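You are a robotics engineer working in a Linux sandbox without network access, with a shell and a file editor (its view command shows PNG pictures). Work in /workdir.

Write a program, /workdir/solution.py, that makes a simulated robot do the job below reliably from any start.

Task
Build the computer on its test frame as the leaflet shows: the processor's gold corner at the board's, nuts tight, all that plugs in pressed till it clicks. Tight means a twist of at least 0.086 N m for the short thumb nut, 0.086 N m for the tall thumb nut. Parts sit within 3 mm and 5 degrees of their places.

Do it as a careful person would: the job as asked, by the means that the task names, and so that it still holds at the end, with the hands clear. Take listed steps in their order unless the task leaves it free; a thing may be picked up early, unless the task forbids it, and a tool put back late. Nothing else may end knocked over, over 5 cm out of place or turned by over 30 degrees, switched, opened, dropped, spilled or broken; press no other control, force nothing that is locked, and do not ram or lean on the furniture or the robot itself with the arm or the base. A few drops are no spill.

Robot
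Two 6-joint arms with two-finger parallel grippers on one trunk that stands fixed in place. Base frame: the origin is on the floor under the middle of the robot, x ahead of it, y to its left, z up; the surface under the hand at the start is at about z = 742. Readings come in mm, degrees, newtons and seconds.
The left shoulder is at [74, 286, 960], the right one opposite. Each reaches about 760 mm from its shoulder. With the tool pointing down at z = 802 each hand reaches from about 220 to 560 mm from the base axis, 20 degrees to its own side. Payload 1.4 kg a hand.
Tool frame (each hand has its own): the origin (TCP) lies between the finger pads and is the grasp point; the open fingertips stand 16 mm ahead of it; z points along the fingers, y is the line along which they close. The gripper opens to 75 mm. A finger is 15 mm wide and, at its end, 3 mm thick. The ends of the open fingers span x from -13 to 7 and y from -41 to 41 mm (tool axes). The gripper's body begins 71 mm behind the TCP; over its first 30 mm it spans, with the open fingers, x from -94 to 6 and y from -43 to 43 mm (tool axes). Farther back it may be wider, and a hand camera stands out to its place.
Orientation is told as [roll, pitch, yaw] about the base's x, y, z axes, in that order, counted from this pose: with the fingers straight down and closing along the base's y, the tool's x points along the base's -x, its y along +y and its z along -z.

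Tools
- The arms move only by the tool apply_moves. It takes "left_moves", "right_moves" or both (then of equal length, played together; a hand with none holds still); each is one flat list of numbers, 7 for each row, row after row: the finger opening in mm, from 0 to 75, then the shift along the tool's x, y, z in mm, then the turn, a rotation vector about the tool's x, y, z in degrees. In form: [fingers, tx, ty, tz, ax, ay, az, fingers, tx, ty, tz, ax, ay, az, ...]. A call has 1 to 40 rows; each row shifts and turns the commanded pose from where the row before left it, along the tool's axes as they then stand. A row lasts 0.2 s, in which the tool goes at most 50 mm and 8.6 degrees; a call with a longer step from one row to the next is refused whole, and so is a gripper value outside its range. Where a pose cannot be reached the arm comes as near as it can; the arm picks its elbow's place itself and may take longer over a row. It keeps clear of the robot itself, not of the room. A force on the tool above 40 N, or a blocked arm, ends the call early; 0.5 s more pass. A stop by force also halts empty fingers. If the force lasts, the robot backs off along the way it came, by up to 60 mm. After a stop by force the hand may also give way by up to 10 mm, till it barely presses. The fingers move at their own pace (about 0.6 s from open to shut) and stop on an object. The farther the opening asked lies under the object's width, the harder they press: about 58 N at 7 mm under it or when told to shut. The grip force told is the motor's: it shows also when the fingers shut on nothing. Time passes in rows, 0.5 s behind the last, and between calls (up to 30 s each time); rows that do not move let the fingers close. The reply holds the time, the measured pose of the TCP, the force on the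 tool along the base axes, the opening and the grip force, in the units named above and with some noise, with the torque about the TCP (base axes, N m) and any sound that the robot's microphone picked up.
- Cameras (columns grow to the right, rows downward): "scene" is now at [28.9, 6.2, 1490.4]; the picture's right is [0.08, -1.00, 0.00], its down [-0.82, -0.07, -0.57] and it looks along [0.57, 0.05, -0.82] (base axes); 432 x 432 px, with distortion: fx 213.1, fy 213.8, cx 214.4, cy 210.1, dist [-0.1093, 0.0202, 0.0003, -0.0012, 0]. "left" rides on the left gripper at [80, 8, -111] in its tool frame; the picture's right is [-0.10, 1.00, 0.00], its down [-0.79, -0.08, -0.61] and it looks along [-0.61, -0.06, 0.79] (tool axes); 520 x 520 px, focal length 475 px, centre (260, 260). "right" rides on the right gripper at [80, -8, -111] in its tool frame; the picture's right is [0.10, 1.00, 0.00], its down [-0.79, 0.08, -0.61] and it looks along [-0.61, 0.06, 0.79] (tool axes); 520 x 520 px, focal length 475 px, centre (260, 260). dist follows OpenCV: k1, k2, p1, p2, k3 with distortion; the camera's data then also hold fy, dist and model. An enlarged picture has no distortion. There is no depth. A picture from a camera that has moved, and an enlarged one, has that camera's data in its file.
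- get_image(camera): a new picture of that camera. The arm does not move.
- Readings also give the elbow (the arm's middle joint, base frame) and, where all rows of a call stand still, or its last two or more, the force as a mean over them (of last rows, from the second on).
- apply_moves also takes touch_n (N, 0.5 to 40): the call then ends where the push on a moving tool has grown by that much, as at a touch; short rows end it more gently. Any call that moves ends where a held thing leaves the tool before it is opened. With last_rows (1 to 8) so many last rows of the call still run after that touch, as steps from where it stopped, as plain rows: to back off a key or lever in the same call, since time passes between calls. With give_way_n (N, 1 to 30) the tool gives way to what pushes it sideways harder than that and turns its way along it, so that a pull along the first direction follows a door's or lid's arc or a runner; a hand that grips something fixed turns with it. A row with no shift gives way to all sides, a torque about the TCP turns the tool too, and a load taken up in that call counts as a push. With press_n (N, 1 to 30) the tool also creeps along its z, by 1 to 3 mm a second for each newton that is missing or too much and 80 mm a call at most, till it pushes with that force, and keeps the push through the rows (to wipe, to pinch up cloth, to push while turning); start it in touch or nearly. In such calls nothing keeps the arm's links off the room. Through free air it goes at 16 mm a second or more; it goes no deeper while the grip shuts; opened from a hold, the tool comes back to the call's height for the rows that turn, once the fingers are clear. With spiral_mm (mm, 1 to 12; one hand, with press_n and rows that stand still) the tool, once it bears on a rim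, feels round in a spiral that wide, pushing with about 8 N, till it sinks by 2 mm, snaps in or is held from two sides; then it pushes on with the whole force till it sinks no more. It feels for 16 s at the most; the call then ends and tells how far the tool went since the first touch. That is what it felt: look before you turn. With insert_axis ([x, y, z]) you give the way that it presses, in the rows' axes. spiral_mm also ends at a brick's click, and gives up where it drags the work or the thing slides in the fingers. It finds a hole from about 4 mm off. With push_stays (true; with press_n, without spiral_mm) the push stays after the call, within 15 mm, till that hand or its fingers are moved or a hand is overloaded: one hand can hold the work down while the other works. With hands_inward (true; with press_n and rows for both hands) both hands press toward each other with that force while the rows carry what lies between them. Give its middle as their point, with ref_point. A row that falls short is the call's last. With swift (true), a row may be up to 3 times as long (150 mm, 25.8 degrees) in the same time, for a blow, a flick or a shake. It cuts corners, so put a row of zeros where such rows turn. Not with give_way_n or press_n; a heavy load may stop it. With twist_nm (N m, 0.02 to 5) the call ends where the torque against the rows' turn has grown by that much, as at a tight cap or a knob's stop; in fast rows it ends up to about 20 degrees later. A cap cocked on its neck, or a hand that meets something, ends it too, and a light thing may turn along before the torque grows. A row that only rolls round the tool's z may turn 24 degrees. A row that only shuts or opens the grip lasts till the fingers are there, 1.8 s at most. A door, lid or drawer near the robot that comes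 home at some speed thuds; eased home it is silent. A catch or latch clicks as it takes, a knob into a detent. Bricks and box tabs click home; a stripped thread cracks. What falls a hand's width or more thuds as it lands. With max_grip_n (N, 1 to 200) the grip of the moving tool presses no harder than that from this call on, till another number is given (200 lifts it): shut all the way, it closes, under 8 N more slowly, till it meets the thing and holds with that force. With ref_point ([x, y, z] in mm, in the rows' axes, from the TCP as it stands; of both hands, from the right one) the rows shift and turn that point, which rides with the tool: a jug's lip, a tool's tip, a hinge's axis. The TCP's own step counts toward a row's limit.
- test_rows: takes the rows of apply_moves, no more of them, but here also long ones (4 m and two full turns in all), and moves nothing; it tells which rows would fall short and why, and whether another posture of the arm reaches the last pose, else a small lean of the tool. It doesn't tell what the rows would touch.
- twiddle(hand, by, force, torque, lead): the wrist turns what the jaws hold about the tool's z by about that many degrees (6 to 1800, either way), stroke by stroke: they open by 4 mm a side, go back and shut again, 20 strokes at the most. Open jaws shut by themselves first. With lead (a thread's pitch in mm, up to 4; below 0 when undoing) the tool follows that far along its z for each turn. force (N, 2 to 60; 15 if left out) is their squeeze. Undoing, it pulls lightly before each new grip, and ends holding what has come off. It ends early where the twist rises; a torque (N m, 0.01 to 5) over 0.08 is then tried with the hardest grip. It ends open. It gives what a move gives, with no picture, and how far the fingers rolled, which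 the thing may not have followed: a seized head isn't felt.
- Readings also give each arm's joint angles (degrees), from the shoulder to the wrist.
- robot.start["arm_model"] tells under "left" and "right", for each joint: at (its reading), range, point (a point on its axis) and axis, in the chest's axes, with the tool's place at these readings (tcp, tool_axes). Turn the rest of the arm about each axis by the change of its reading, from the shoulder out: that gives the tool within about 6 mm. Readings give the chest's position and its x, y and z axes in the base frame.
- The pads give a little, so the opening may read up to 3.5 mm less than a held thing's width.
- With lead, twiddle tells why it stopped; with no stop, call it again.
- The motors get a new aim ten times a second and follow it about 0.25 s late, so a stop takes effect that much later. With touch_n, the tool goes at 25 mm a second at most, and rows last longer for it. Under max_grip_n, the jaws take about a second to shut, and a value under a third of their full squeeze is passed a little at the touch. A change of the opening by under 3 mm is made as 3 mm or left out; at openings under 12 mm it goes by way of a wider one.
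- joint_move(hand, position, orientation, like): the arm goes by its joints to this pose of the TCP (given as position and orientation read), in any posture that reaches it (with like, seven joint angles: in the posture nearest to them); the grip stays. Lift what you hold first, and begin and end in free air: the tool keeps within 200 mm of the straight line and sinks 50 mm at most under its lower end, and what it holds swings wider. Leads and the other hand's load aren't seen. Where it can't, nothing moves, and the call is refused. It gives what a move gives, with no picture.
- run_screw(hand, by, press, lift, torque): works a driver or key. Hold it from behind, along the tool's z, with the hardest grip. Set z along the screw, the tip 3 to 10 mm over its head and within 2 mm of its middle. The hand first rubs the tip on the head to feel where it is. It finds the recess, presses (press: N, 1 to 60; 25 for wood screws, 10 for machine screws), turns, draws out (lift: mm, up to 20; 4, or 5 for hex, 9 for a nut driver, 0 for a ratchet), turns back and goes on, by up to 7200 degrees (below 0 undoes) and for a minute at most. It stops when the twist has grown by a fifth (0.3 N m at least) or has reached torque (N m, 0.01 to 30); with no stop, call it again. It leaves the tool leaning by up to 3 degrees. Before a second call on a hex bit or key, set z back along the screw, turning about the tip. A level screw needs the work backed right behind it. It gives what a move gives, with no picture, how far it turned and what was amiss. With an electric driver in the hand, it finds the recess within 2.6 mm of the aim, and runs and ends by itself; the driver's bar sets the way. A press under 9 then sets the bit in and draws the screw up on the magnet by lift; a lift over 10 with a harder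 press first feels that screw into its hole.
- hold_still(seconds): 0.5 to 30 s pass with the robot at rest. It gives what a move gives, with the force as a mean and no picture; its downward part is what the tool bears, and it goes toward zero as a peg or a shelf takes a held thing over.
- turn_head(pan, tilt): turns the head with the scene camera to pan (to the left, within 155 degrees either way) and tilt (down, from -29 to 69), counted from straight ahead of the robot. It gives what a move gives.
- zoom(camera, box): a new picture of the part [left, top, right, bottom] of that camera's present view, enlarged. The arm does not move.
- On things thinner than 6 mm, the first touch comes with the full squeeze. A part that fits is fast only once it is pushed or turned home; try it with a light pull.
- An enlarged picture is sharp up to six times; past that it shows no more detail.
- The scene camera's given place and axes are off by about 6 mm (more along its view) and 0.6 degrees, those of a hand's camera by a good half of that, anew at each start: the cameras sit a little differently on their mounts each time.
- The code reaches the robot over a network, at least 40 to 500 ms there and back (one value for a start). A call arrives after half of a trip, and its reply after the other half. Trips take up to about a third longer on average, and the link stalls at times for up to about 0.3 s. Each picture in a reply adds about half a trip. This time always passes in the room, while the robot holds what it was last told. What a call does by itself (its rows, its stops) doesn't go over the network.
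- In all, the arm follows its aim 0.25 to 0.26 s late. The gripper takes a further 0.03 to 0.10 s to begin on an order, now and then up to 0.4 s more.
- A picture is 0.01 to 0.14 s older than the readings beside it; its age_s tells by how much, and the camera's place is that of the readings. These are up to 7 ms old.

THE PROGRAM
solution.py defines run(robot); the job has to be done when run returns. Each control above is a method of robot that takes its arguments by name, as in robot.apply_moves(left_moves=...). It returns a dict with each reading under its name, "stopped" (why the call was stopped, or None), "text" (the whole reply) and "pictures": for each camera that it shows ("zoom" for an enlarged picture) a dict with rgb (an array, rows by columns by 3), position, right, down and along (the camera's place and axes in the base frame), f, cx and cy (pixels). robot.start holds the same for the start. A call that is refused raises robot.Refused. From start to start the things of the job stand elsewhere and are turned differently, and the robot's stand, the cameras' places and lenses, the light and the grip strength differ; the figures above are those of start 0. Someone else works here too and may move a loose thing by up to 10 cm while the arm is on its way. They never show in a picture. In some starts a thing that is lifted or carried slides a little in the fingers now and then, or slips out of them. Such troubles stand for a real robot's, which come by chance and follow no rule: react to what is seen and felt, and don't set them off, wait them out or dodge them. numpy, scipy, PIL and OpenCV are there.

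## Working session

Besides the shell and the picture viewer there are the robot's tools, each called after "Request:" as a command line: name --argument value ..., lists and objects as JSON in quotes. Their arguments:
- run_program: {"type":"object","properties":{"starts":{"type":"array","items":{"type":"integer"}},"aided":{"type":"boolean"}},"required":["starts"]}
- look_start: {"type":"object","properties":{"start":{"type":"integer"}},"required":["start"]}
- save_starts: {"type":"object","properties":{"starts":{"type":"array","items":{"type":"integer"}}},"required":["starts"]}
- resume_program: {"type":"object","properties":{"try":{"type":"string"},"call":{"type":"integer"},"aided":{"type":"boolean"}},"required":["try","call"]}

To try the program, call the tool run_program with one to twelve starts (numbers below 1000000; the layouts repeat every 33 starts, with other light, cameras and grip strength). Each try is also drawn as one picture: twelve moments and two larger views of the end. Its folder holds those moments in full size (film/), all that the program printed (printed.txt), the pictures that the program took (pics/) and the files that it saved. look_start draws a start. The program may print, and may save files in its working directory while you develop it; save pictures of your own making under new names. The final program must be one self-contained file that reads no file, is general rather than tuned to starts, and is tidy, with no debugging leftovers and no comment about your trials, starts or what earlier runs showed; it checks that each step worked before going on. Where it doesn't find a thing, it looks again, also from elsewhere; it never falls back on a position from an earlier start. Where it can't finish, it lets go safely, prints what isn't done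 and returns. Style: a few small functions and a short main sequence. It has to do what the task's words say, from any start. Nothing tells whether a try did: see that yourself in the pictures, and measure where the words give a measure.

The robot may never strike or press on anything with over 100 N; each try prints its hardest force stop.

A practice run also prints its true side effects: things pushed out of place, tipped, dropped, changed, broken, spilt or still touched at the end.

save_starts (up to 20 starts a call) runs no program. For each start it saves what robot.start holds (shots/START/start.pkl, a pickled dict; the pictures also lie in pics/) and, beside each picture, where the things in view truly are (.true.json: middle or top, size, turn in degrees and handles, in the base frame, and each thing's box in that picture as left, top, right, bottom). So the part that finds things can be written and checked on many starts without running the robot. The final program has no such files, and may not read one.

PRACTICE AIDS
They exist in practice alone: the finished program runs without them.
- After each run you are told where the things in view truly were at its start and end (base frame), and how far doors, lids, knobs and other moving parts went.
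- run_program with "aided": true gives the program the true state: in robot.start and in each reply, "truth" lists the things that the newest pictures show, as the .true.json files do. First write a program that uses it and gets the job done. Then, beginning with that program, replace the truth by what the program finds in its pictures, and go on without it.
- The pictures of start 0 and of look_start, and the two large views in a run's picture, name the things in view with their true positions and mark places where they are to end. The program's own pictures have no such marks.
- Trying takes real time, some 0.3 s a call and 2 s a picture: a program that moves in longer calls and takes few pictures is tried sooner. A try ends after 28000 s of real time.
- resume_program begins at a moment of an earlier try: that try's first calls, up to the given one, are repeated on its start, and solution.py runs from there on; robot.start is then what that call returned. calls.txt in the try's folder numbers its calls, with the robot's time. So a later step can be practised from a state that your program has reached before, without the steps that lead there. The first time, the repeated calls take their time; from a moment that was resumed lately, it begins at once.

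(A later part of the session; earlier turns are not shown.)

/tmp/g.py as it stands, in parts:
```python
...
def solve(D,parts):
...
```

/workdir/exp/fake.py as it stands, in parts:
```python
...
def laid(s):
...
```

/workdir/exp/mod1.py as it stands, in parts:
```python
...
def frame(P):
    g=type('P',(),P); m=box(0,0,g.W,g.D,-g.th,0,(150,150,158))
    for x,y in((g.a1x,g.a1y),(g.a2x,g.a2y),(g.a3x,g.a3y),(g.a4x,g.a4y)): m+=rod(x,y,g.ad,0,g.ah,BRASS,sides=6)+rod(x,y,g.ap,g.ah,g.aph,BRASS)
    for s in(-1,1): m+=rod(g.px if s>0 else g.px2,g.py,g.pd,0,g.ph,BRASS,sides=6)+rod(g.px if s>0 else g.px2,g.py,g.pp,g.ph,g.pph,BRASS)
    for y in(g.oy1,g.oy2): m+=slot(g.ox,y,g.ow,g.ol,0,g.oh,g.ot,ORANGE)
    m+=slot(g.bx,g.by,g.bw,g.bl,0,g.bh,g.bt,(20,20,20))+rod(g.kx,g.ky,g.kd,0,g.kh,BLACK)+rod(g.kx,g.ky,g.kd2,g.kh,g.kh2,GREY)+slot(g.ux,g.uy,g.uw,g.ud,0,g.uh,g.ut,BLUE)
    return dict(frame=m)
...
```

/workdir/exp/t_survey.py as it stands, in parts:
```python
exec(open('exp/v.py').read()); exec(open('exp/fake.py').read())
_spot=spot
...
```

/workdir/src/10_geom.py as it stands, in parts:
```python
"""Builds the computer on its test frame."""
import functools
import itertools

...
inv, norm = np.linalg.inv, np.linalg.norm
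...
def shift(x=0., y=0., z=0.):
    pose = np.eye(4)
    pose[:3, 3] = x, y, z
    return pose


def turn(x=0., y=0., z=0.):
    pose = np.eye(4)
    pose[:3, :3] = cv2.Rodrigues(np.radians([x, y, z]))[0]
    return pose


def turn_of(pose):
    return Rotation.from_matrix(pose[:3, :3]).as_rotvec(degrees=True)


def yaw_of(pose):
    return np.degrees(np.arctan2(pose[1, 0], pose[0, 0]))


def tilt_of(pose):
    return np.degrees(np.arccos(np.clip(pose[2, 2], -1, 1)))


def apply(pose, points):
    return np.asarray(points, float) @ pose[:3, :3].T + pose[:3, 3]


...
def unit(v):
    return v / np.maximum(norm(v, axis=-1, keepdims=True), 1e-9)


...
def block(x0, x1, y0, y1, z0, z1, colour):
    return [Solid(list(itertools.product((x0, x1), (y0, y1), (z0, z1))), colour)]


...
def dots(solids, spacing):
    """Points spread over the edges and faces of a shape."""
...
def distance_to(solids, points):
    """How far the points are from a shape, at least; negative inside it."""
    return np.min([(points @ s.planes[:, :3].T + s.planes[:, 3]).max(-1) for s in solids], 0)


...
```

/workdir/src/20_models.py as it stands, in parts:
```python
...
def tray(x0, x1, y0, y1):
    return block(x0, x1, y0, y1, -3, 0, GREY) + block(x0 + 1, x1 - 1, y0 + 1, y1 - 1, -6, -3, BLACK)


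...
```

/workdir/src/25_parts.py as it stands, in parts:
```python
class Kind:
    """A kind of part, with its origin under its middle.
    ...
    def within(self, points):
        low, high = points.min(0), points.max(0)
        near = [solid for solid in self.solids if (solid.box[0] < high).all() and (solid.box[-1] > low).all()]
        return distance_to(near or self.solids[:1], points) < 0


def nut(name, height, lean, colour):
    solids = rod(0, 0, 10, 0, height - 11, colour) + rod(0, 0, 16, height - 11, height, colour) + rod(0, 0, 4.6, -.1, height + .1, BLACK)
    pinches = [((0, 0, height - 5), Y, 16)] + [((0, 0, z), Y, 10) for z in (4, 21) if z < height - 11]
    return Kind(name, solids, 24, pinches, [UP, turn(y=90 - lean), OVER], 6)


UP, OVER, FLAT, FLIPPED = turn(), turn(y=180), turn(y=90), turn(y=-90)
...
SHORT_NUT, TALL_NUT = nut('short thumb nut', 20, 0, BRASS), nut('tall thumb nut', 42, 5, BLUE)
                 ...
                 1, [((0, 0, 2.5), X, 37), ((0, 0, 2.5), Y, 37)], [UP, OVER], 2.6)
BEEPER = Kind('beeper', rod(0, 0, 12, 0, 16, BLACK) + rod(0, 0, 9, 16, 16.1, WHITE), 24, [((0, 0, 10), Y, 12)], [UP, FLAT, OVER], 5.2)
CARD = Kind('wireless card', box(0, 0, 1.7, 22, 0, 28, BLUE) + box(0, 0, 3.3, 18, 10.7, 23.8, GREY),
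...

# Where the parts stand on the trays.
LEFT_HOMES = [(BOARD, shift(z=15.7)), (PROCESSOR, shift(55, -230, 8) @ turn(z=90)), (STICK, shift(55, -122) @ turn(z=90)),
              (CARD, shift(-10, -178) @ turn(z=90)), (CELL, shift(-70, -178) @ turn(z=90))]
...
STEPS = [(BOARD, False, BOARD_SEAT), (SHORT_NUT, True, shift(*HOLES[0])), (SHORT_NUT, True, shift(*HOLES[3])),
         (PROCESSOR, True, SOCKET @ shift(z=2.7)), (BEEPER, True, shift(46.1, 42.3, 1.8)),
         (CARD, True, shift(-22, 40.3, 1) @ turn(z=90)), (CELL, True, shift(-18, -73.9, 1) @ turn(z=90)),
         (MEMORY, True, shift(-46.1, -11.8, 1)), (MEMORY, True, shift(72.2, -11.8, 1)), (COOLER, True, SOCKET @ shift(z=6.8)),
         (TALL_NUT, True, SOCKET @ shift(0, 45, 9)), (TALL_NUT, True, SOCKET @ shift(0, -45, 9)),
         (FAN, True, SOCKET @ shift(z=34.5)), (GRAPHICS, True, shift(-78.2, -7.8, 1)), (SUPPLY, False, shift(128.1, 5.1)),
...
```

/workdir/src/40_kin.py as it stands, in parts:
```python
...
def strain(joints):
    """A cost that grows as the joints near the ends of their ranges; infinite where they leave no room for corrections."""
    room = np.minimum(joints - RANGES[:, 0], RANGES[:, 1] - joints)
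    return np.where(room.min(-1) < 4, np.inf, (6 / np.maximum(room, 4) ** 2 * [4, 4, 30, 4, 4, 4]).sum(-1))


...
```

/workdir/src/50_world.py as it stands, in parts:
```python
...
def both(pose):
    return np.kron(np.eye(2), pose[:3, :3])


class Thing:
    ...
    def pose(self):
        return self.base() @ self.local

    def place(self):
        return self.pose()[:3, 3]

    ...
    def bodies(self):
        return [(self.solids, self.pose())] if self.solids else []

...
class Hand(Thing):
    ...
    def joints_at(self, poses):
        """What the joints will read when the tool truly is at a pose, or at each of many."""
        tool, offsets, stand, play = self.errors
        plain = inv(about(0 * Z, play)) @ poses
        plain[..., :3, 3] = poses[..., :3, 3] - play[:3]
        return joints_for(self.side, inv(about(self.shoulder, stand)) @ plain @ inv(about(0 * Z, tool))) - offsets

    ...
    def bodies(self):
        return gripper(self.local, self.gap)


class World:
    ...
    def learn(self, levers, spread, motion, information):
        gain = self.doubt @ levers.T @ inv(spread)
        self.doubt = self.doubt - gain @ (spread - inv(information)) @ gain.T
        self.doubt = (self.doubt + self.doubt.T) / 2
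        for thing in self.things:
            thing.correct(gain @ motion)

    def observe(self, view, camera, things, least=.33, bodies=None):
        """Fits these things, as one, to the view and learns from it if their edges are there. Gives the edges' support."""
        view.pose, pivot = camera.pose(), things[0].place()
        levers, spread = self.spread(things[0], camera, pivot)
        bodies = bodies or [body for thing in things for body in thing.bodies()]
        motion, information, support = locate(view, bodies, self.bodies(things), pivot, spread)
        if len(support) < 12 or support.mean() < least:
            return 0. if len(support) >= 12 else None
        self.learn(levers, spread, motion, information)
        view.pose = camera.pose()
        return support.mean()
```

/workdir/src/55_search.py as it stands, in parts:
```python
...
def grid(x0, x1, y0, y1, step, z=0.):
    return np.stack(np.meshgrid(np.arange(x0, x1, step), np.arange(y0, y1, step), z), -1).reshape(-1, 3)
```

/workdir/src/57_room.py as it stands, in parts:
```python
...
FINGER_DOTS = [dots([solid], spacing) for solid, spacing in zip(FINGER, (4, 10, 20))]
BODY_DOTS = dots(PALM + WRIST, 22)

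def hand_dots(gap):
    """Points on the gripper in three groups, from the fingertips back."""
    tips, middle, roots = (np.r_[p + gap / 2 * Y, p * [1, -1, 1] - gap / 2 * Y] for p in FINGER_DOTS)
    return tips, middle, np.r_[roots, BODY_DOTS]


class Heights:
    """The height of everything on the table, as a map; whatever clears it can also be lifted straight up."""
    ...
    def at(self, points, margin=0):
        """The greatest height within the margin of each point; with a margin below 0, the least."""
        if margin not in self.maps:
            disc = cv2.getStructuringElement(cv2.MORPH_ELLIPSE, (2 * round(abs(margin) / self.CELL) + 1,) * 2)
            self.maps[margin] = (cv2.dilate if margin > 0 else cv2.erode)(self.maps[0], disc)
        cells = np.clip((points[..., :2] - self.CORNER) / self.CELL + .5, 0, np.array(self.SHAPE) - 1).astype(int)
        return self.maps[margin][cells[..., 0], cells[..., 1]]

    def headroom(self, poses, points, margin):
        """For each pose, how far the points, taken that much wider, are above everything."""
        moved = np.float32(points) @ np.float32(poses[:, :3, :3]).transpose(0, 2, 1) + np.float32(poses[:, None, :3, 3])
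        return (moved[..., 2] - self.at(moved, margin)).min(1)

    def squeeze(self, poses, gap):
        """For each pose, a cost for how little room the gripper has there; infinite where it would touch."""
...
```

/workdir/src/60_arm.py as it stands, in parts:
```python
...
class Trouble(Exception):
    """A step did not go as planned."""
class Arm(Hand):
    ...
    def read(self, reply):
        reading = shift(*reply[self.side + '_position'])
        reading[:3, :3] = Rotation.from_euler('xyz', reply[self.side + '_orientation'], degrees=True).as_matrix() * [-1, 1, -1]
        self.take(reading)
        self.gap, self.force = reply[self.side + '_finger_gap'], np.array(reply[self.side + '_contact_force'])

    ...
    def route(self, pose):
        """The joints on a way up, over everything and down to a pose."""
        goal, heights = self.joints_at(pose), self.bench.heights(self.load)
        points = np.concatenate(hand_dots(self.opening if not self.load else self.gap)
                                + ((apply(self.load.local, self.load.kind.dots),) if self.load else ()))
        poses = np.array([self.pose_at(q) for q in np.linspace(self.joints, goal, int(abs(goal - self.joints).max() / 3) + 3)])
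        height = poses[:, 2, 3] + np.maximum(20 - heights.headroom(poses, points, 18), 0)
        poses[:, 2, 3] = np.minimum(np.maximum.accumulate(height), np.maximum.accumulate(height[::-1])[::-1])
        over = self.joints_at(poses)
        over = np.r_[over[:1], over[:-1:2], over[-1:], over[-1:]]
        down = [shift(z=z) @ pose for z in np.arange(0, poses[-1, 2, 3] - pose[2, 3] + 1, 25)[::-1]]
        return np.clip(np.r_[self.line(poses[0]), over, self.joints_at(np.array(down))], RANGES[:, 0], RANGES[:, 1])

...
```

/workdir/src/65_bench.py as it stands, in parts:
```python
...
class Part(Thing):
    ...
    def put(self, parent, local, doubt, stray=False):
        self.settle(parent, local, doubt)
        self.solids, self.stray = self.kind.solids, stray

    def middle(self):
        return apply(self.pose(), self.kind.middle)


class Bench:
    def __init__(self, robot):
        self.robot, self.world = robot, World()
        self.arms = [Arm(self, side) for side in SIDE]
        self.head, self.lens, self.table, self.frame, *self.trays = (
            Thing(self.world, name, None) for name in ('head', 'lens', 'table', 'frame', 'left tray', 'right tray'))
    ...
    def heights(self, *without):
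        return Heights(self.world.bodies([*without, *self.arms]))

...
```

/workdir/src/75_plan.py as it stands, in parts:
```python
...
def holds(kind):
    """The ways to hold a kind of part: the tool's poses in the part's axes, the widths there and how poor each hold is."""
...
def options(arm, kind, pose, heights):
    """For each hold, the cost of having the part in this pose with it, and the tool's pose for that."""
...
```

```bash
cd /workdir && cat >> src/75_plan.py <<'E'


def best_place(bench):
    """Where the frame can be drawn to, past the trays, so that the hands reach its seats best."""
    frame, (front, _, _) = bench.frame.pose(), bench.table.place()
    seats = np.array([apply(frame @ BOARD_SEAT if on_board else frame, seat[:3, 3]) for _, on_board, seat in STEPS])
    weights = np.array([3 if kind in (SHORT_NUT, TALL_NUT) else 1 for kind, _, _ in STEPS])
    rim = apply(frame, dots(FRAME[:1], 10))
    trays = Heights([body for tray in bench.trays for body in tray.bodies()])
    moves = np.r_[[0 * Z], grid(-260, 1, -120, 121, 6)]
    way = rim + moves[:, None, None] * np.linspace(.2, 1, 5)[:, None, None]
    blocked = (trays.at(way, 5) > TABLE_TOP).sum((1, 2)) + 9 * (way[:, -1, :, 0].min(1) < front + 3)
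    moved = seats + moves[:, None]
    far = np.min([norm((moved - arm.shoulder)[..., :2], axis=2) for arm in bench.arms], 0)
    cost = (((far - 440).clip(0) ** 2 + 3 * (275 - moved[..., 0]).clip(0) ** 2) @ weights / 2000
            + norm(moves, axis=1) / 200 + moves.any(1) * (3 + 5 * blocked))
    return shift(*moves[cost.argmin()]) @ frame
E
cat > /tmp/a.py <<'E'
exec(open('exp/v.py').read()); exec(open('exp/fake.py').read())
for s in map(int,sys.argv[1:]):
    t=time.time(); b=laid(s); F=best_place(b); out='%d fr %s -> %s y%d: '%(s,b.frame.place()[:2].round(),F[:2,3].round(),yaw_of(F)); b.frame.local=F
    for kind,onb,seat in STEPS:
        ps=[p for p in b.parts if p.kind is kind and not p.fitted]; p=ps[0]; goal=(b.board if onb else b.frame).pose()@seat
        if p.solids:
            H=b.heights(p); P=p.pose()
            if len(kind.turns)==24 and abs(P[2,2])<.7:
                y=unit(np.cross(Z,P[:3,2])); P=P.copy(); P[:3,0]=np.cross(y,P[:3,2]); P[:3,1]=y
            res=[]
            for a in b.arms:
                c0,T0=options(a,kind,P,H); c1,T1=options(a,kind,goal,H); c=c0+c1+holds(kind)[2]; i=c.argmin()
                res.append((c[i],a.side[0],180-tilt_of(T0[i]),180-tilt_of(T1[i]),np.isfinite(c0).sum(),np.isfinite(c1).sum()))
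            r=min(res); nm=kind.name.split()[0][:4]
            out+=('%s %s%.1f(%d,%d) '%(nm,r[1],r[0],r[2],r[3])) if np.isfinite(r[0]) else '%s XX[t%d %d,%d;%d,%d] '%(nm,tilt_of(P),*res[0][4:],*res[1][4:])
        p.put(None,goal,(1,)*6); p.fitted=True
    print(out,'%.0fs'%(time.time()-t),flush=True)
E
export OMP_NUM_THREADS=1 OPENBLAS_NUM_THREADS=1; python /tmp/a.py 0 1 2 3 4 5 >/tmp/o1 2>&1 & python /tmp/a.py 6 7 8 9 10 11 >/tmp/o2 2>&1; wait; cat /tmp/o1 /tmp/o2
```

```text
0 fr [437.  12.] -> [363.  30.] y-88: main l1.6(0,0) shor XX[t88 14,212;0,68] shor XX[t178 130,198;0,206] proc l2.8(0,0) beep XX[t175 10,134;0,122] wire l0.9(0,0) coin l1.0(0,0) memo r1.2(20,19) memo r0.8(5,4) finn XX[t0 0,332;0,260] tall l3.0(20,64) tall XX[t83 132,228;0,228] cool r1.7(24,24) grap r1.6(30,29) powe r0.5(0,0) soli r1.1(25,24) soli r1.1(25,24) boot l1.4(4,4) aeri r2.2(40,39) aeri r1.3(25,24)  14s
1 fr [462.  -2.] -> [382.  28.] y2: main l1.5(0,0) shor XX[t89 42,206;0,122] shor XX[t90 30,214;0,210] proc l2.7(0,0) beep XX[t85 30,116;0,132] wire l0.9(0,0) coin l1.1(4,4) memo r0.8(4,4) memo r1.0(9,9) finn r0.9(1,0) tall XX[t83 62,228;0,230] tall XX[t82 112,236;0,280] cool r1.3(0,0) grap r0.7(4,4) powe r1.9(39,39) soli r1.6(34,34) soli r1.2(24,24) boot r3.0(55,54) aeri r1.4(25,24) aeri r2.5(44,44)  7s
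2 fr [424.  23.] -> [362.  47.] y83: main l1.5(0,0) shor XX[t88 8,150;0,186] proc XX[t0 8,2;0,2] beep XX[t86 0,116;0,122] wire l1.9(0,0) coin l2.2(9,9) memo r0.7(0,0) memo r1.2(14,14) finn XX[t1 10,302;32,286] tall l1.0(0,0) tall l2.7(29,54) cool XX[t2 0,102;0,98] grap XX[t0 0,163;207,227] powe r3.4(49,49) soli r1.2(19,20) soli r1.9(39,39) boot l0.9(0,0) aeri r0.8(5,4) aeri r1.4(24,25)  7s
3 fr [ 552. -101.] -> [382. -65.] y-86: main l3.2(9,10) shor XX[t89 84,186;18,172] shor l4.3(30,60) proc l2.9(0,0) beep l5.8(32,54) wire l1.1(9,10) coin l1.0(0,0) memo r0.9(10,9) memo r0.9(5,4) finn r0.8(5,4) tall l3.4(19,65) tall XX[t84 332,246;4,242] cool XX[t0 0,92;0,102] grap r0.9(15,14) powe r0.6(9,9) soli r1.3(30,29) soli r1.4(30,29) boot l1.5(4,4) aeri r1.8(35,34) aeri r1.9(35,34)  6s
4 fr [584.   9.] -> [432.  21.] y-86: main l3.8(30,29) shor l3.4(39,50) shor l3.2(24,64) proc l2.8(0,0) beep XX[t168 0,132;0,118] wire l1.1(5,5) coin l1.0(0,0) memo r1.5(30,29) memo r1.1(15,14) finn r1.1(14,14) tall l1.2(15,14) tall l2.5(34,49) cool r1.4(19,19) grap r1.8(40,39) powe r0.8(19,19) soli r2.1(45,44) soli r2.0(45,44) boot l1.5(30,29) aeri r2.9(54,54) aeri r2.5(50,49)  5s
5 fr [545. -76.] -> [369. -64.] y-91: main l2.3(9,10) shor XX[t89 176,208;24,172] shor XX[t89 30,206;0,200] proc l3.2(0,0) beep XX[t169 0,132;0,120] wire l1.0(9,10) coin l1.0(0,0) memo r0.9(10,9) memo r0.9(5,4) finn r0.8(0,0) tall XX[t85 98,228;0,232] tall XX[t84 34,228;0,232] cool r1.1(10,9) grap r0.9(15,14) powe r0.7(9,9) soli r1.4(30,29) soli r1.5(30,29) boot l1.7(4,4) aeri r1.8(35,34) aeri r2.0(40,39)  6s
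6 fr [ 466. -129.] -> [ 386. -141.] y-1: main l3.0(29,30) shor XX[t90 0,162;0,190] shor XX[t90 36,32;0,186] proc r4.8(20,20) beep XX[t89 102,28;12,148] wire l1.1(9,10) coin l3.2(29,30) memo r0.8(0,0) memo r0.8(0,0) finn r1.2(2,4) tall l2.7(19,64) tall l3.7(19,65) cool r0.9(0,0) grap r0.7(0,0) powe r0.9(14,15) soli r1.1(19,20) soli r1.0(19,20) boot r2.0(40,40) aeri r1.3(25,25) aeri r1.6(30,30)  14s
7 fr [563.  10.] -> [381.  22.] y-90: main l3.4(9,10) shor XX[t88 40,170;0,54] shor XX[t89 96,212;0,212] proc l2.7(0,0) beep XX[t86 64,136;0,124] wire l0.9(0,0) coin l1.0(0,0) memo r1.2(20,19) memo r0.9(5,4) finn r0.9(10,9) tall XX[t84 242,234;0,232] tall XX[t85 224,242;0,234] cool r1.2(14,14) grap r1.7(35,34) powe r0.6(10,9) soli r1.5(35,34) soli r1.4(30,29) boot l1.6(0,0) aeri r2.3(45,44) aeri r1.7(35,34)  6s
8 fr [443. -27.] -> [417. -81.] y-5: main l2.5(9,9) shor l3.8(40,50) shor XX[t89 16,108;0,206] proc l4.9(20,20) beep XX[t87 0,84;0,138] wire l1.0(5,4) coin l1.7(24,24) memo r0.8(5,4) memo r0.9(5,4) finn r0.8(1,5) tall XX[t85 86,240;0,242] tall XX[t84 120,168;0,274] cool r1.0(1,5) grap r0.7(5,4) powe r1.4(29,29) soli r1.5(35,34) soli r1.4(35,34) boot XX[t0 658,0;68,272] aeri r1.8(35,35) aeri r2.0(40,39)  6s
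9 fr [499.  -2.] -> [407.  28.] y-91: main l3.7(29,29) shor XX[t91 64,176;0,36] shor l4.4(24,64) proc l2.7(0,0) beep XX[t166 84,132;0,124] wire l0.9(0,0) coin l1.0(0,0) memo r1.5(29,29) memo r1.0(9,9) finn r1.0(13,14) tall XX[t85 104,230;0,196] tall l3.6(20,64) cool XX[t0 0,102;0,78] grap r2.0(39,39) powe r0.7(14,14) soli r1.7(39,39) soli r1.7(39,39) boot l1.6(4,5) aeri r2.7(49,49) aeri r2.1(39,39)  5s
10 fr [557. 149.] -> [423. 161.] y-88: main l3.8(29,29) shor l3.4(34,55) shor l3.6(30,59) proc l2.6(0,0) beep XX[t177 72,106;0,26] wire l0.9(0,0) coin l1.0(0,0) memo l1.8(35,34) memo r1.8(35,34) finn XX[t0 0,328;0,72] tall l2.8(24,60) tall XX[t92 160,260;0,102] cool l3.0(34,34) grap l3.6(55,54) powe r0.9(20,19) soli r2.6(55,54) soli r2.2(50,49) boot l1.4(0,0) aeri XX[t0 0,794;156,0] aeri r2.3(45,44)  4s
11 fr [558. -46.] -> [424.   2.] y-91: main l3.7(30,29) shor XX[t89 70,168;0,36] shor r2.7(50,39) proc l2.9(0,0) beep XX[t89 0,132;0,120] wire l1.1(10,10) coin l1.0(0,0) memo r1.3(24,24) memo r1.0(9,9) finn r1.0(14,14) tall XX[t84 132,230;4,206] tall XX[t83 0,260;0,266] cool r1.3(9,9) grap r1.7(34,34) powe r0.9(19,19) soli r1.8(39,39) soli r1.7(39,39) boot l2.2(5,5) aeri r2.6(49,49) aeri r2.3(45,44)  5s
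```

```bash
cd /workdir
python - <<'E'
s=open('src/25_parts.py').read()
s=s.replace("""    pinches = [((0, 0, height - 5), Y, 16)] + [((0, 0, z), Y, 10) for z in (4, 21) if z < height - 11]
""","""    pinches = [((0, 0, height - 5), Y, 16)] + [((0, 0, z), Y, 10) for z in (.5, 11, 20) if z < height - 11]
""")
s=s.replace("[((0, 0, 10), Y, 12)], [UP, FLAT, OVER], 5.2)","[((0, 0, z), Y, 12) for z in (10, 1)],\n              [UP, FLAT, OVER], 5.2)")
s=s.replace("""
# Where the parts stand on the trays.""","""POSTS = [(*apply(BOARD_SEAT, (x, y, 0))[:2], 6) for x, y in HOLES] + [(x, 100.1, 6) for x in (-144, 144)]
TEST_FRAME = Kind('test frame', FRAME, 1, [(post, axis, 8.5 + 2 * (post[1] > 100)) for post in POSTS for axis in (X, Y)]
                  + [((78.1, y, 16), X, 14.1) for y in (-50, 60)], [UP], 0)

# Where the parts stand on the trays.""")
open('src/25_parts.py','w').write(s)
s=open('src/50_world.py').read()
s=s.replace("""    def observe(self, view, camera, things""","""    def impose(self, thing, other, pose, doubt, axes):
        \"\"\"Learns that a thing is at a pose, as seen from another, within a doubt along and about the axes of a third pose.\"\"\"
        pivot, step = axes[:3, 3], pose @ inv(thing.pose())
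        levers, spread = self.spread(thing, other, pivot)
        weight = both(axes) / np.square(doubt) @ both(axes).T
        information = weight + inv(spread)
        self.learn(levers, spread, np.linalg.solve(information, weight @ np.r_[apply(step, pivot) - pivot, turn_of(step)]), information)

    def observe(self, view, camera, things""")
open('src/50_world.py','w').write(s)
E
cat > src/75_plan.py <<'E'


# ---------------------------------------------------------------- choosing how to hold and carry a part

PAD = grid(-4.5, 5, -9, TIP - 1, 1.5)[:, [0, 2, 1]]
Hold = collections.namedtuple('Hold', 'arm tool width')  # the tool's pose is in the part's axes
Way = collections.namedtuple('Way', 'cost holds goal meeting', defaults=(None, None, None))


def opening_for(width):
    return float(np.clip(width + 11, 15, 75))


@functools.cache
def holds(kind):
    """The ways to hold a kind of part: the tool's poses in the part's axes, the widths there and how poor each hold is."""
    found, ups = [], np.concatenate([(rest @ kind.turns)[:, 2, :3] for rest in [UP, *kind.rests]])
    for point, axis, width in kind.pinches:
        fingers = np.concatenate(hand_dots(width + 1.5)[:2] + (PALM_DOTS,))
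        for angle, way, bite in itertools.product(range(0, 360, 5), (1, -1), (0, 2, 4, 7, 11)):
            along = apply(turn(*axis * angle), np.roll(axis, 1))
            if (ups @ along).min() > -.5:
                continue
            pose = shift(*(point - (TIP - bite) * along))
            pose[:3, :3] = np.c_[np.cross(way * axis, along), way * axis, along]
            touch = apply(pose, PAD)[np.all([kind.within(apply(pose, PAD + s * (width / 2 - .8) * Y)) for s in (1, -1)], 0)]
            if len(touch) > 3 and not kind.within(apply(pose, fingers)).any():
                found.append((pose, width, 10 / len(touch) + bite / 40 + norm((touch.mean(0) - kind.middle)[:2]) / 40))
    return tuple(map(np.array, zip(*found)))


def reach_cost(arm, poses, heights, gaps):
    """The cost of having the tool at each of these poses, and of lifting it from there."""
    cost = 3 * (1 + poses[:, 2, 2]) + np.maximum(*(strain(arm.joints_at(shift(z=z) @ poses)) for z in (0, 50)))
    for gap in gaps:
        cost[cost < 6] += heights.squeeze(poses[cost < 6], gap) / len(gaps)
    return np.where(cost < 6, cost, np.inf)


def options(arm, kind, pose, heights):
    """For each hold, the cost of having the part in this pose with it, and the turn of the part that suits it best."""
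    tools, widths, _ = holds(kind)
    poses = pose @ kind.turns[:, None] @ tools
    cost = np.full(poses.shape[:2], np.inf)
    for width in np.unique(widths):
        chosen = (poses[..., 2, 2] < -.5) & (abs(poses[..., 2, 1]) < .13) & (widths == width)
        cost[chosen] = reach_cost(arm, poses[chosen], heights, (opening_for(width), width))
    return cost.min(0), kind.turns[cost.argmin(0)]


def clearance(first, first_gap, second, second_gap, every=1):
    """For pairs of tool poses, how far the two grippers are from each other; less for their bodies than for their tips."""
    room = np.inf
    for step, gap, other_gap in ((inv(first) @ second, second_gap, first_gap), (inv(second) @ first, first_gap, second_gap)):
        for points, spare in zip(hand_dots(gap), (0, 3, 10)):
            moved = np.float32(points[::every]) @ np.float32(step[:, :3, :3]).transpose(0, 2, 1) + np.float32(step[:, None, :3, 3])
            moved[..., 1] = abs(moved[..., 1])
            room = np.minimum(room, np.minimum(distance_to(PALM + WRIST, moved), distance_to(FINGER, moved - other_gap / 2 * Y)).min(1) - spare)
    return room


def meeting_for(giver, taker, kind, heights):
    """The cost and the part's pose for passing it from one hold to the other."""
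    poses = np.tile(np.eye(4), (4000, 1, 1))
    poses[:, :3, :3] = Rotation.random(len(poses), 0).as_matrix()
    poses[:, :3, 3] = np.random.default_rng(0).uniform((340, -60, 880), (440, 60, 950), (len(poses), 3)) - poses[:, :3, :3] @ kind.middle
    cost = (1 - poses[:, 2, 2]) * norm(kind.middle) / 40
    for hold in (giver, taker):
        tools = poses @ hold.tool
        inward = -tools[:, 1, 2] * SIDE[hold.arm.side]
        cost += np.where(inward > .3, 1 - inward + tools[:, 2, 2].clip(0) * 2, np.inf)
        for back in (0, 100):
            cost += strain(hold.arm.joints_at(tools @ shift(z=-back))) / 2
            free = np.flatnonzero(cost < 6)
            cost[free[heights.headroom(tools[free] @ shift(z=-back), BODY_DOTS, 18) < 25]] = np.inf
    return (cost.min(), poses[cost.argmin()]) if cost.min() < 6 else (np.inf, None)


class Planner:
    """Finds the best way to bring one part to a pose: in one hand, from hand to hand, or by setting it down on the way."""

    def __init__(self, bench, part):
        self.bench, self.part, self.kind, self.heights, self.known = bench, part, part.kind, bench.heights(part, *bench.arms), {}

    def options(self, arm, pose):
        key = arm, pose.tobytes()
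        if key not in self.known:
            cost, turns = options(arm, self.kind, pose, self.heights)
            self.known[key] = cost + holds(self.kind)[2] / 2, turns
        return self.known[key]

    def direct(self, start, goal):
        (tools, widths, _), ways = holds(self.kind), []
        for arm in self.bench.arms:
            (first, taken), (second, left) = self.options(arm, start), self.options(arm, goal)
            k = (first + second).argmin()
            ways.append(Way(first[k] + second[k], [Hold(arm, taken[k] @ tools[k], widths[k])], goal @ left[k] @ inv(taken[k])))
        return min(ways, key=lambda way: way.cost)

    def passed(self, start, goal, giver, taker):
        (tools, widths, poor), random = holds(self.kind), np.random.default_rng(0)
        (first, taken), (second, left) = self.options(giver, start), self.options(taker, goal)
        if not np.isfinite(first.min() + second.min()):
            return Way(np.inf)
        a, b = (random.choice(len(tools), 2500, p=np.exp(-1.5 * c) / np.exp(-1.5 * c).sum()) for c in (first, second))
        turns = self.kind.turns[random.integers(len(self.kind.turns), size=len(a))]
        mine, yours = taken[a] @ tools[a], turns @ tools[b]
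        cost = np.where((mine[:, :3, 2] * yours[:, :3, 2]).sum(1) < .6, 2 + first[a] + second[b] + (poor[a] + poor[b]) / 2, np.inf)
        for every, spare in ((9, (0, 0)), (1, (0, 11)), (1, (11, 0))):
            best = np.argsort(cost)[:2500 if every > 1 else 100]
            best, before, cost = best[np.isfinite(cost[best])], cost, np.full(len(a), np.inf)
            for gaps in set(zip(widths[a[best]], widths[b[best]])):
                k = best[(widths[a[best]] == gaps[0]) & (widths[b[best]] == gaps[1])]
                room = clearance(mine[k], gaps[0] + spare[0], yours[k], gaps[1] + spare[1], every)
                cost[k] = before[k] + np.where(room > 2, 2 / room.clip(2), np.inf)
        ways = [Way(np.inf)]
        for k in np.argsort(cost)[:min(6, np.isfinite(cost).sum())]:
            pair = Hold(giver, mine[k], widths[a[k]]), Hold(taker, yours[k], widths[b[k]])
            more, meeting = meeting_for(*pair, self.kind, self.heights)
            ways.append(Way(cost[k] + more / 2, pair, goal @ left[b[k]] @ inv(turns[k]), meeting))
        return min(ways, key=lambda way: way.cost)

    def leg(self, start, goal, bound=np.inf):
        way = self.direct(start, goal)
        for giver, taker in itertools.permutations(self.bench.arms):
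            if self.options(giver, start)[0].min() + self.options(taker, goal)[0].min() + 4 < min(way.cost, bound):
                way = min(way, self.passed(start, goal, giver, taker), key=lambda way: way.cost)
        return way

    def rests(self, kept_free=()):
        """Poses on the mat or a tray in which the part could be set down, with room round it."""
        (x, y, _), radius = self.bench.table.place(), norm(np.ptp(self.kind.points, axis=0)) / 2
        heights = Heights(self.bench.world.bodies([self.part, *self.bench.arms]) + [
            (block(-160, 160, -116, 116, 0, 9, BLACK), pose) for pose in (self.bench.frame.pose(), *kept_free)])
        places = grid(max(x + radius + 10, 240), x + MAT_DEPTH, y - MAT_WIDTH + radius + 10, y, 8)
        places[:, 2] = heights.at(places)
        places = places[(heights.at(places, radius + 6) - heights.at(places, -radius / 2 - 6) < 1) & (places[:, 2] < TABLE_TOP + 9)]
        far = np.sort([norm((places - arm.shoulder)[:, :2], axis=1) for arm in self.bench.arms], 0)
        cost = (far[0] - 420).clip(0) / 60 + (far[1] - 520).clip(0) / 200 + sum(heights.at(places, radius + d) > places[:, 2] + 8 for d in (15, 30, 50))
        for _ in range(5):
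            if len(places) and np.isfinite(cost.min()):
                place = places[cost.argmin()]
                cost[norm(places - place, axis=1) < 70] = np.inf
                yield from (shift(*place) @ turn(z=a) @ rest for rest in self.kind.rests
                            for a in np.arange(0, 360 / len(self.kind.turns) if abs(rest[2, 2]) > .9 else 360, 45))

    def first_leg(self, goal):
        """The way to the goal or, if that is better, to a resting place from which the goal is easily reached."""
        start = self.part.pose()
        best = self.leg(start, goal)
        if best.cost > 9:
            for rest in sorted(self.rests(), key=lambda rest: self.direct(start, rest).cost + min(
                    self.options(arm, goal)[0].min() + self.options(other, rest)[0].min() for arm, other in itertools.product(self.bench.arms, repeat=2))):
                first = self.leg(start, rest, best.cost - 4)
                cost = first.cost + 2 + (self.leg(rest, goal, best.cost - first.cost - 2).cost if first.cost + 4 < best.cost else np.inf)
                best = first._replace(cost=cost) if cost < best.cost else best
        if not np.isfinite(best.cost):
            raise Trouble(f'no way is free to take the {self.part.name} to its seat')
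        return best


def best_place(bench):
    """Where the frame can be drawn to, past the trays, so that the hands reach its seats best."""
    frame, (front, _, _) = bench.frame.pose(), bench.table.place()
    seats = np.array([apply(frame @ BOARD_SEAT if on_board else frame, seat[:3, 3]) for _, on_board, seat in STEPS])
    weights = np.array([3 if kind in (SHORT_NUT, TALL_NUT) else 1 for kind, _, _ in STEPS])
    rim = apply(frame, dots(FRAME[:1], 10))
    trays = Heights([body for tray in bench.trays for body in tray.bodies()])
    moves = np.r_[[0 * Z], grid(-260, 1, -120, 121, 6)]
    way = rim + moves[:, None, None] * np.linspace(.2, 1, 5)[:, None, None]
    blocked = (trays.at(way, 5) > TABLE_TOP).sum((1, 2)) + 9 * (way[:, -1, :, 0].min(1) < front + 3)
    moved = seats + moves[:, None]
    far = np.min([norm((moved - arm.shoulder)[..., :2], axis=2) for arm in bench.arms], 0)
    cost = (((far - 440).clip(0) ** 2 + 3 * (275 - moved[..., 0]).clip(0) ** 2) @ weights / 2000
            + norm(moves, axis=1) / 200 + moves.any(1) * (3 + 5 * blocked))
    return shift(*moves[cost.argmin()]) @ frame
E
python - <<'E'
s=open('/workdir/src/10_geom.py').read()
s=s.replace("import functools\n","import collections\nimport functools\n"); open('/workdir/src/10_geom.py','w').write(s)
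s=open('/workdir/src/57_room.py').read()
s=s.replace("BODY_DOTS = dots(PALM + WRIST, 22)","PALM_DOTS, BODY_DOTS = dots(PALM, 12), dots(PALM + WRIST, 22)"); open('/workdir/src/57_room.py','w').write(s)
s=open('/workdir/src/65_bench.py').read()
s=s.replace("return Heights(self.world.bodies([*without, *self.arms]))","return Heights(self.world.bodies(without))")
s=s.replace("""    def middle(self):
        return apply(self.pose(), self.kind.middle)
""","""    def middle(self):
        return apply(self.pose(), self.kind.middle)

    def level(self):
        \"\"\"Turns a round part that lies about its own axis, so that its y is level.\"\"\"
        up = self.pose()[2, :3]
        if len(self.kind.turns) > 4 and abs(up[2]) < .9:
            self.local = self.local @ turn(z=np.degrees(np.arctan2(up[1], up[0])))
""")
open('/workdir/src/65_bench.py','w').write(s)
s=open('/workdir/src/60_arm.py').read()
s=s.replace("self.bench.heights(self.load)","self.bench.heights(self.load, *self.bench.arms)"); open('/workdir/src/60_arm.py','w').write(s)
E
cat > exp/t_plan.py <<'E'
exec(open('exp/v.py').read()); exec(open('exp/fake.py').read())
for s in map(int,sys.argv[1:]):
    b=laid(s); F=best_place(b); out='%d: '%s
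    for p in b.parts:
        if p.solids: p.level()
    for kind,onb,seat in STEPS:
        ps=[p for p in b.parts if p.kind is kind and not p.fitted]; p=ps[0]
        old=b.frame.local; b.frame.local=F; goal=(b.board if onb else b.frame).pose()@seat
        if p.solids:
            t=time.time(); out+=kind.name.split()[0][:4]
            for n in range(3):
                try: w=Planner(b,p).first_leg(goal)
                except Trouble: out+=' XX'; break
                out+=' %s%.1f(%d,%d)'%(''.join(h.arm.side[0] for h in w.holds),w.cost,180-tilt_of(p.pose()@w.holds[0].tool),180-tilt_of(w.goal@w.holds[-1].tool))
                if norm(w.goal[:3,3]-goal[:3,3])<1: break
                p.local=w.goal; p.level(); out+='>t%d'%tilt_of(w.goal)
            out+=(' %.0fs'%(time.time()-t) if time.time()-t>3 else '')+'| '
        p.put(None,goal,(1,)*6); p.fitted=True
    print(out,flush=True)
E
cat > exp/par.sh <<'E'
cd /workdir; export OMP_NUM_THREADS=1 OPENBLAS_NUM_THREADS=1
python $1 $2 > /tmp/o1 2>&1 & python $1 $3 > /tmp/o2 2>&1; wait; cat /tmp/o1 /tmp/o2
E
bash exp/par.sh exp/t_plan.py "0 1 3" "5 9 10"
```

```text
0: main l1.5(0,0)| shor l7.3(1,0)>t90 l3.7(40,50) 4s| shor lr5.8(9,0)| proc l2.6(0,0)| beep lr6.6(36,9)| wire l0.8(0,0)| coin l0.9(0,0)| memo r1.3(20,19)| memo r0.8(5,4)| finn XX 4s| tall l3.9(25,59)| tall lr5.1(1,9)| cool r1.8(24,24)| grap r1.8(30,29)| powe r0.5(0,0)| soli r1.3(25,24)| soli r1.2(20,19)| boot l1.3(4,4)| aeri r2.6(40,39)| aeri r1.4(20,19)| 
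1: main l1.5(0,0)| shor l7.0(4,5)>t90 l3.8(45,45) 5s| shor lr6.4(15,24)| proc l2.6(0,0)| beep l10.8(5,10)>t90 lr6.9(5,4) 12s| wire l0.9(0,0)| coin l1.0(4,4)| memo r0.7(4,4)| memo r1.0(9,9)| finn r0.8(1,0)| tall lr5.7(18,19)| tall lr5.6(2,24)| cool r1.2(0,0)| grap r0.6(4,4)| powe r2.4(39,39)| soli r1.9(34,34)| soli r1.4(24,24)| boot r3.7(50,49)| aeri r1.5(25,24)| aeri r3.0(44,44)| 
3: main l3.2(9,10)| shor lr6.3(19,24)| shor r6.1(45,44)| proc l2.8(0,0)| beep l6.2(32,54)| wire l1.0(9,10)| coin l0.9(0,0)| memo r0.8(5,4)| memo r0.8(5,4)| finn r0.7(5,4)| tall l4.0(24,59)| tall lr4.8(0,5)| cool XX| grap r0.9(10,9)| powe r0.6(9,9)| soli r1.6(30,29)| soli r1.6(30,29)| boot l1.5(4,4)| aeri r2.1(35,34)| aeri r2.2(35,34)| 
5: main l2.3(9,10)| shor lr6.2(0,19)| shor lr6.2(15,4)| proc l3.1(0,0)| beep XX 5s| wire l1.0(4,5)| coin l0.9(0,0)| memo r0.8(5,4)| memo r0.8(5,4)| finn r0.7(0,0)| tall lr4.8(4,9)| tall l6.6(5,5)>t85 l3.1(30,55) 7s| cool r1.0(10,9)| grap r0.9(10,9)| powe r0.7(9,9)| soli r1.7(30,29)| soli r1.8(30,29)| boot l1.6(4,4)| aeri r2.1(35,34)| aeri r2.3(35,34)| 
9: main l3.5(29,29)| shor lr7.5(3,39)| shor l5.8(29,59)| proc l2.6(0,0)| beep lr6.6(3,24)| wire l0.9(0,0)| coin l0.9(0,0)| memo r1.6(24,24)| memo r1.0(9,9)| finn r1.0(13,14)| tall lr5.9(19,19)| tall lr7.7(5,34)| cool XX| grap r2.4(39,39)| powe r0.7(9,9)| soli r2.2(39,39)| soli r2.1(34,34)| boot l1.5(4,5)| aeri r3.3(49,49)| aeri r2.5(39,39)| 
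10: main l3.7(29,29)| shor l3.9(34,55)| shor l4.1(30,59)| proc l2.5(0,0)| beep lr7.2(2,39)| wire l0.8(0,0)| coin l1.0(0,0)| memo l2.1(35,34)| memo r2.0(30,29)| finn XX 3s| tall l3.5(24,59)| tall lr5.4(2,34)| cool l3.3(34,34)| grap l4.4(55,54)| powe r1.0(20,19)| soli r3.4(50,49)| soli r2.9(50,49)| boot l1.4(0,0)| aeri rl6.9(50,50)| aeri r2.8(40,39)| 
```

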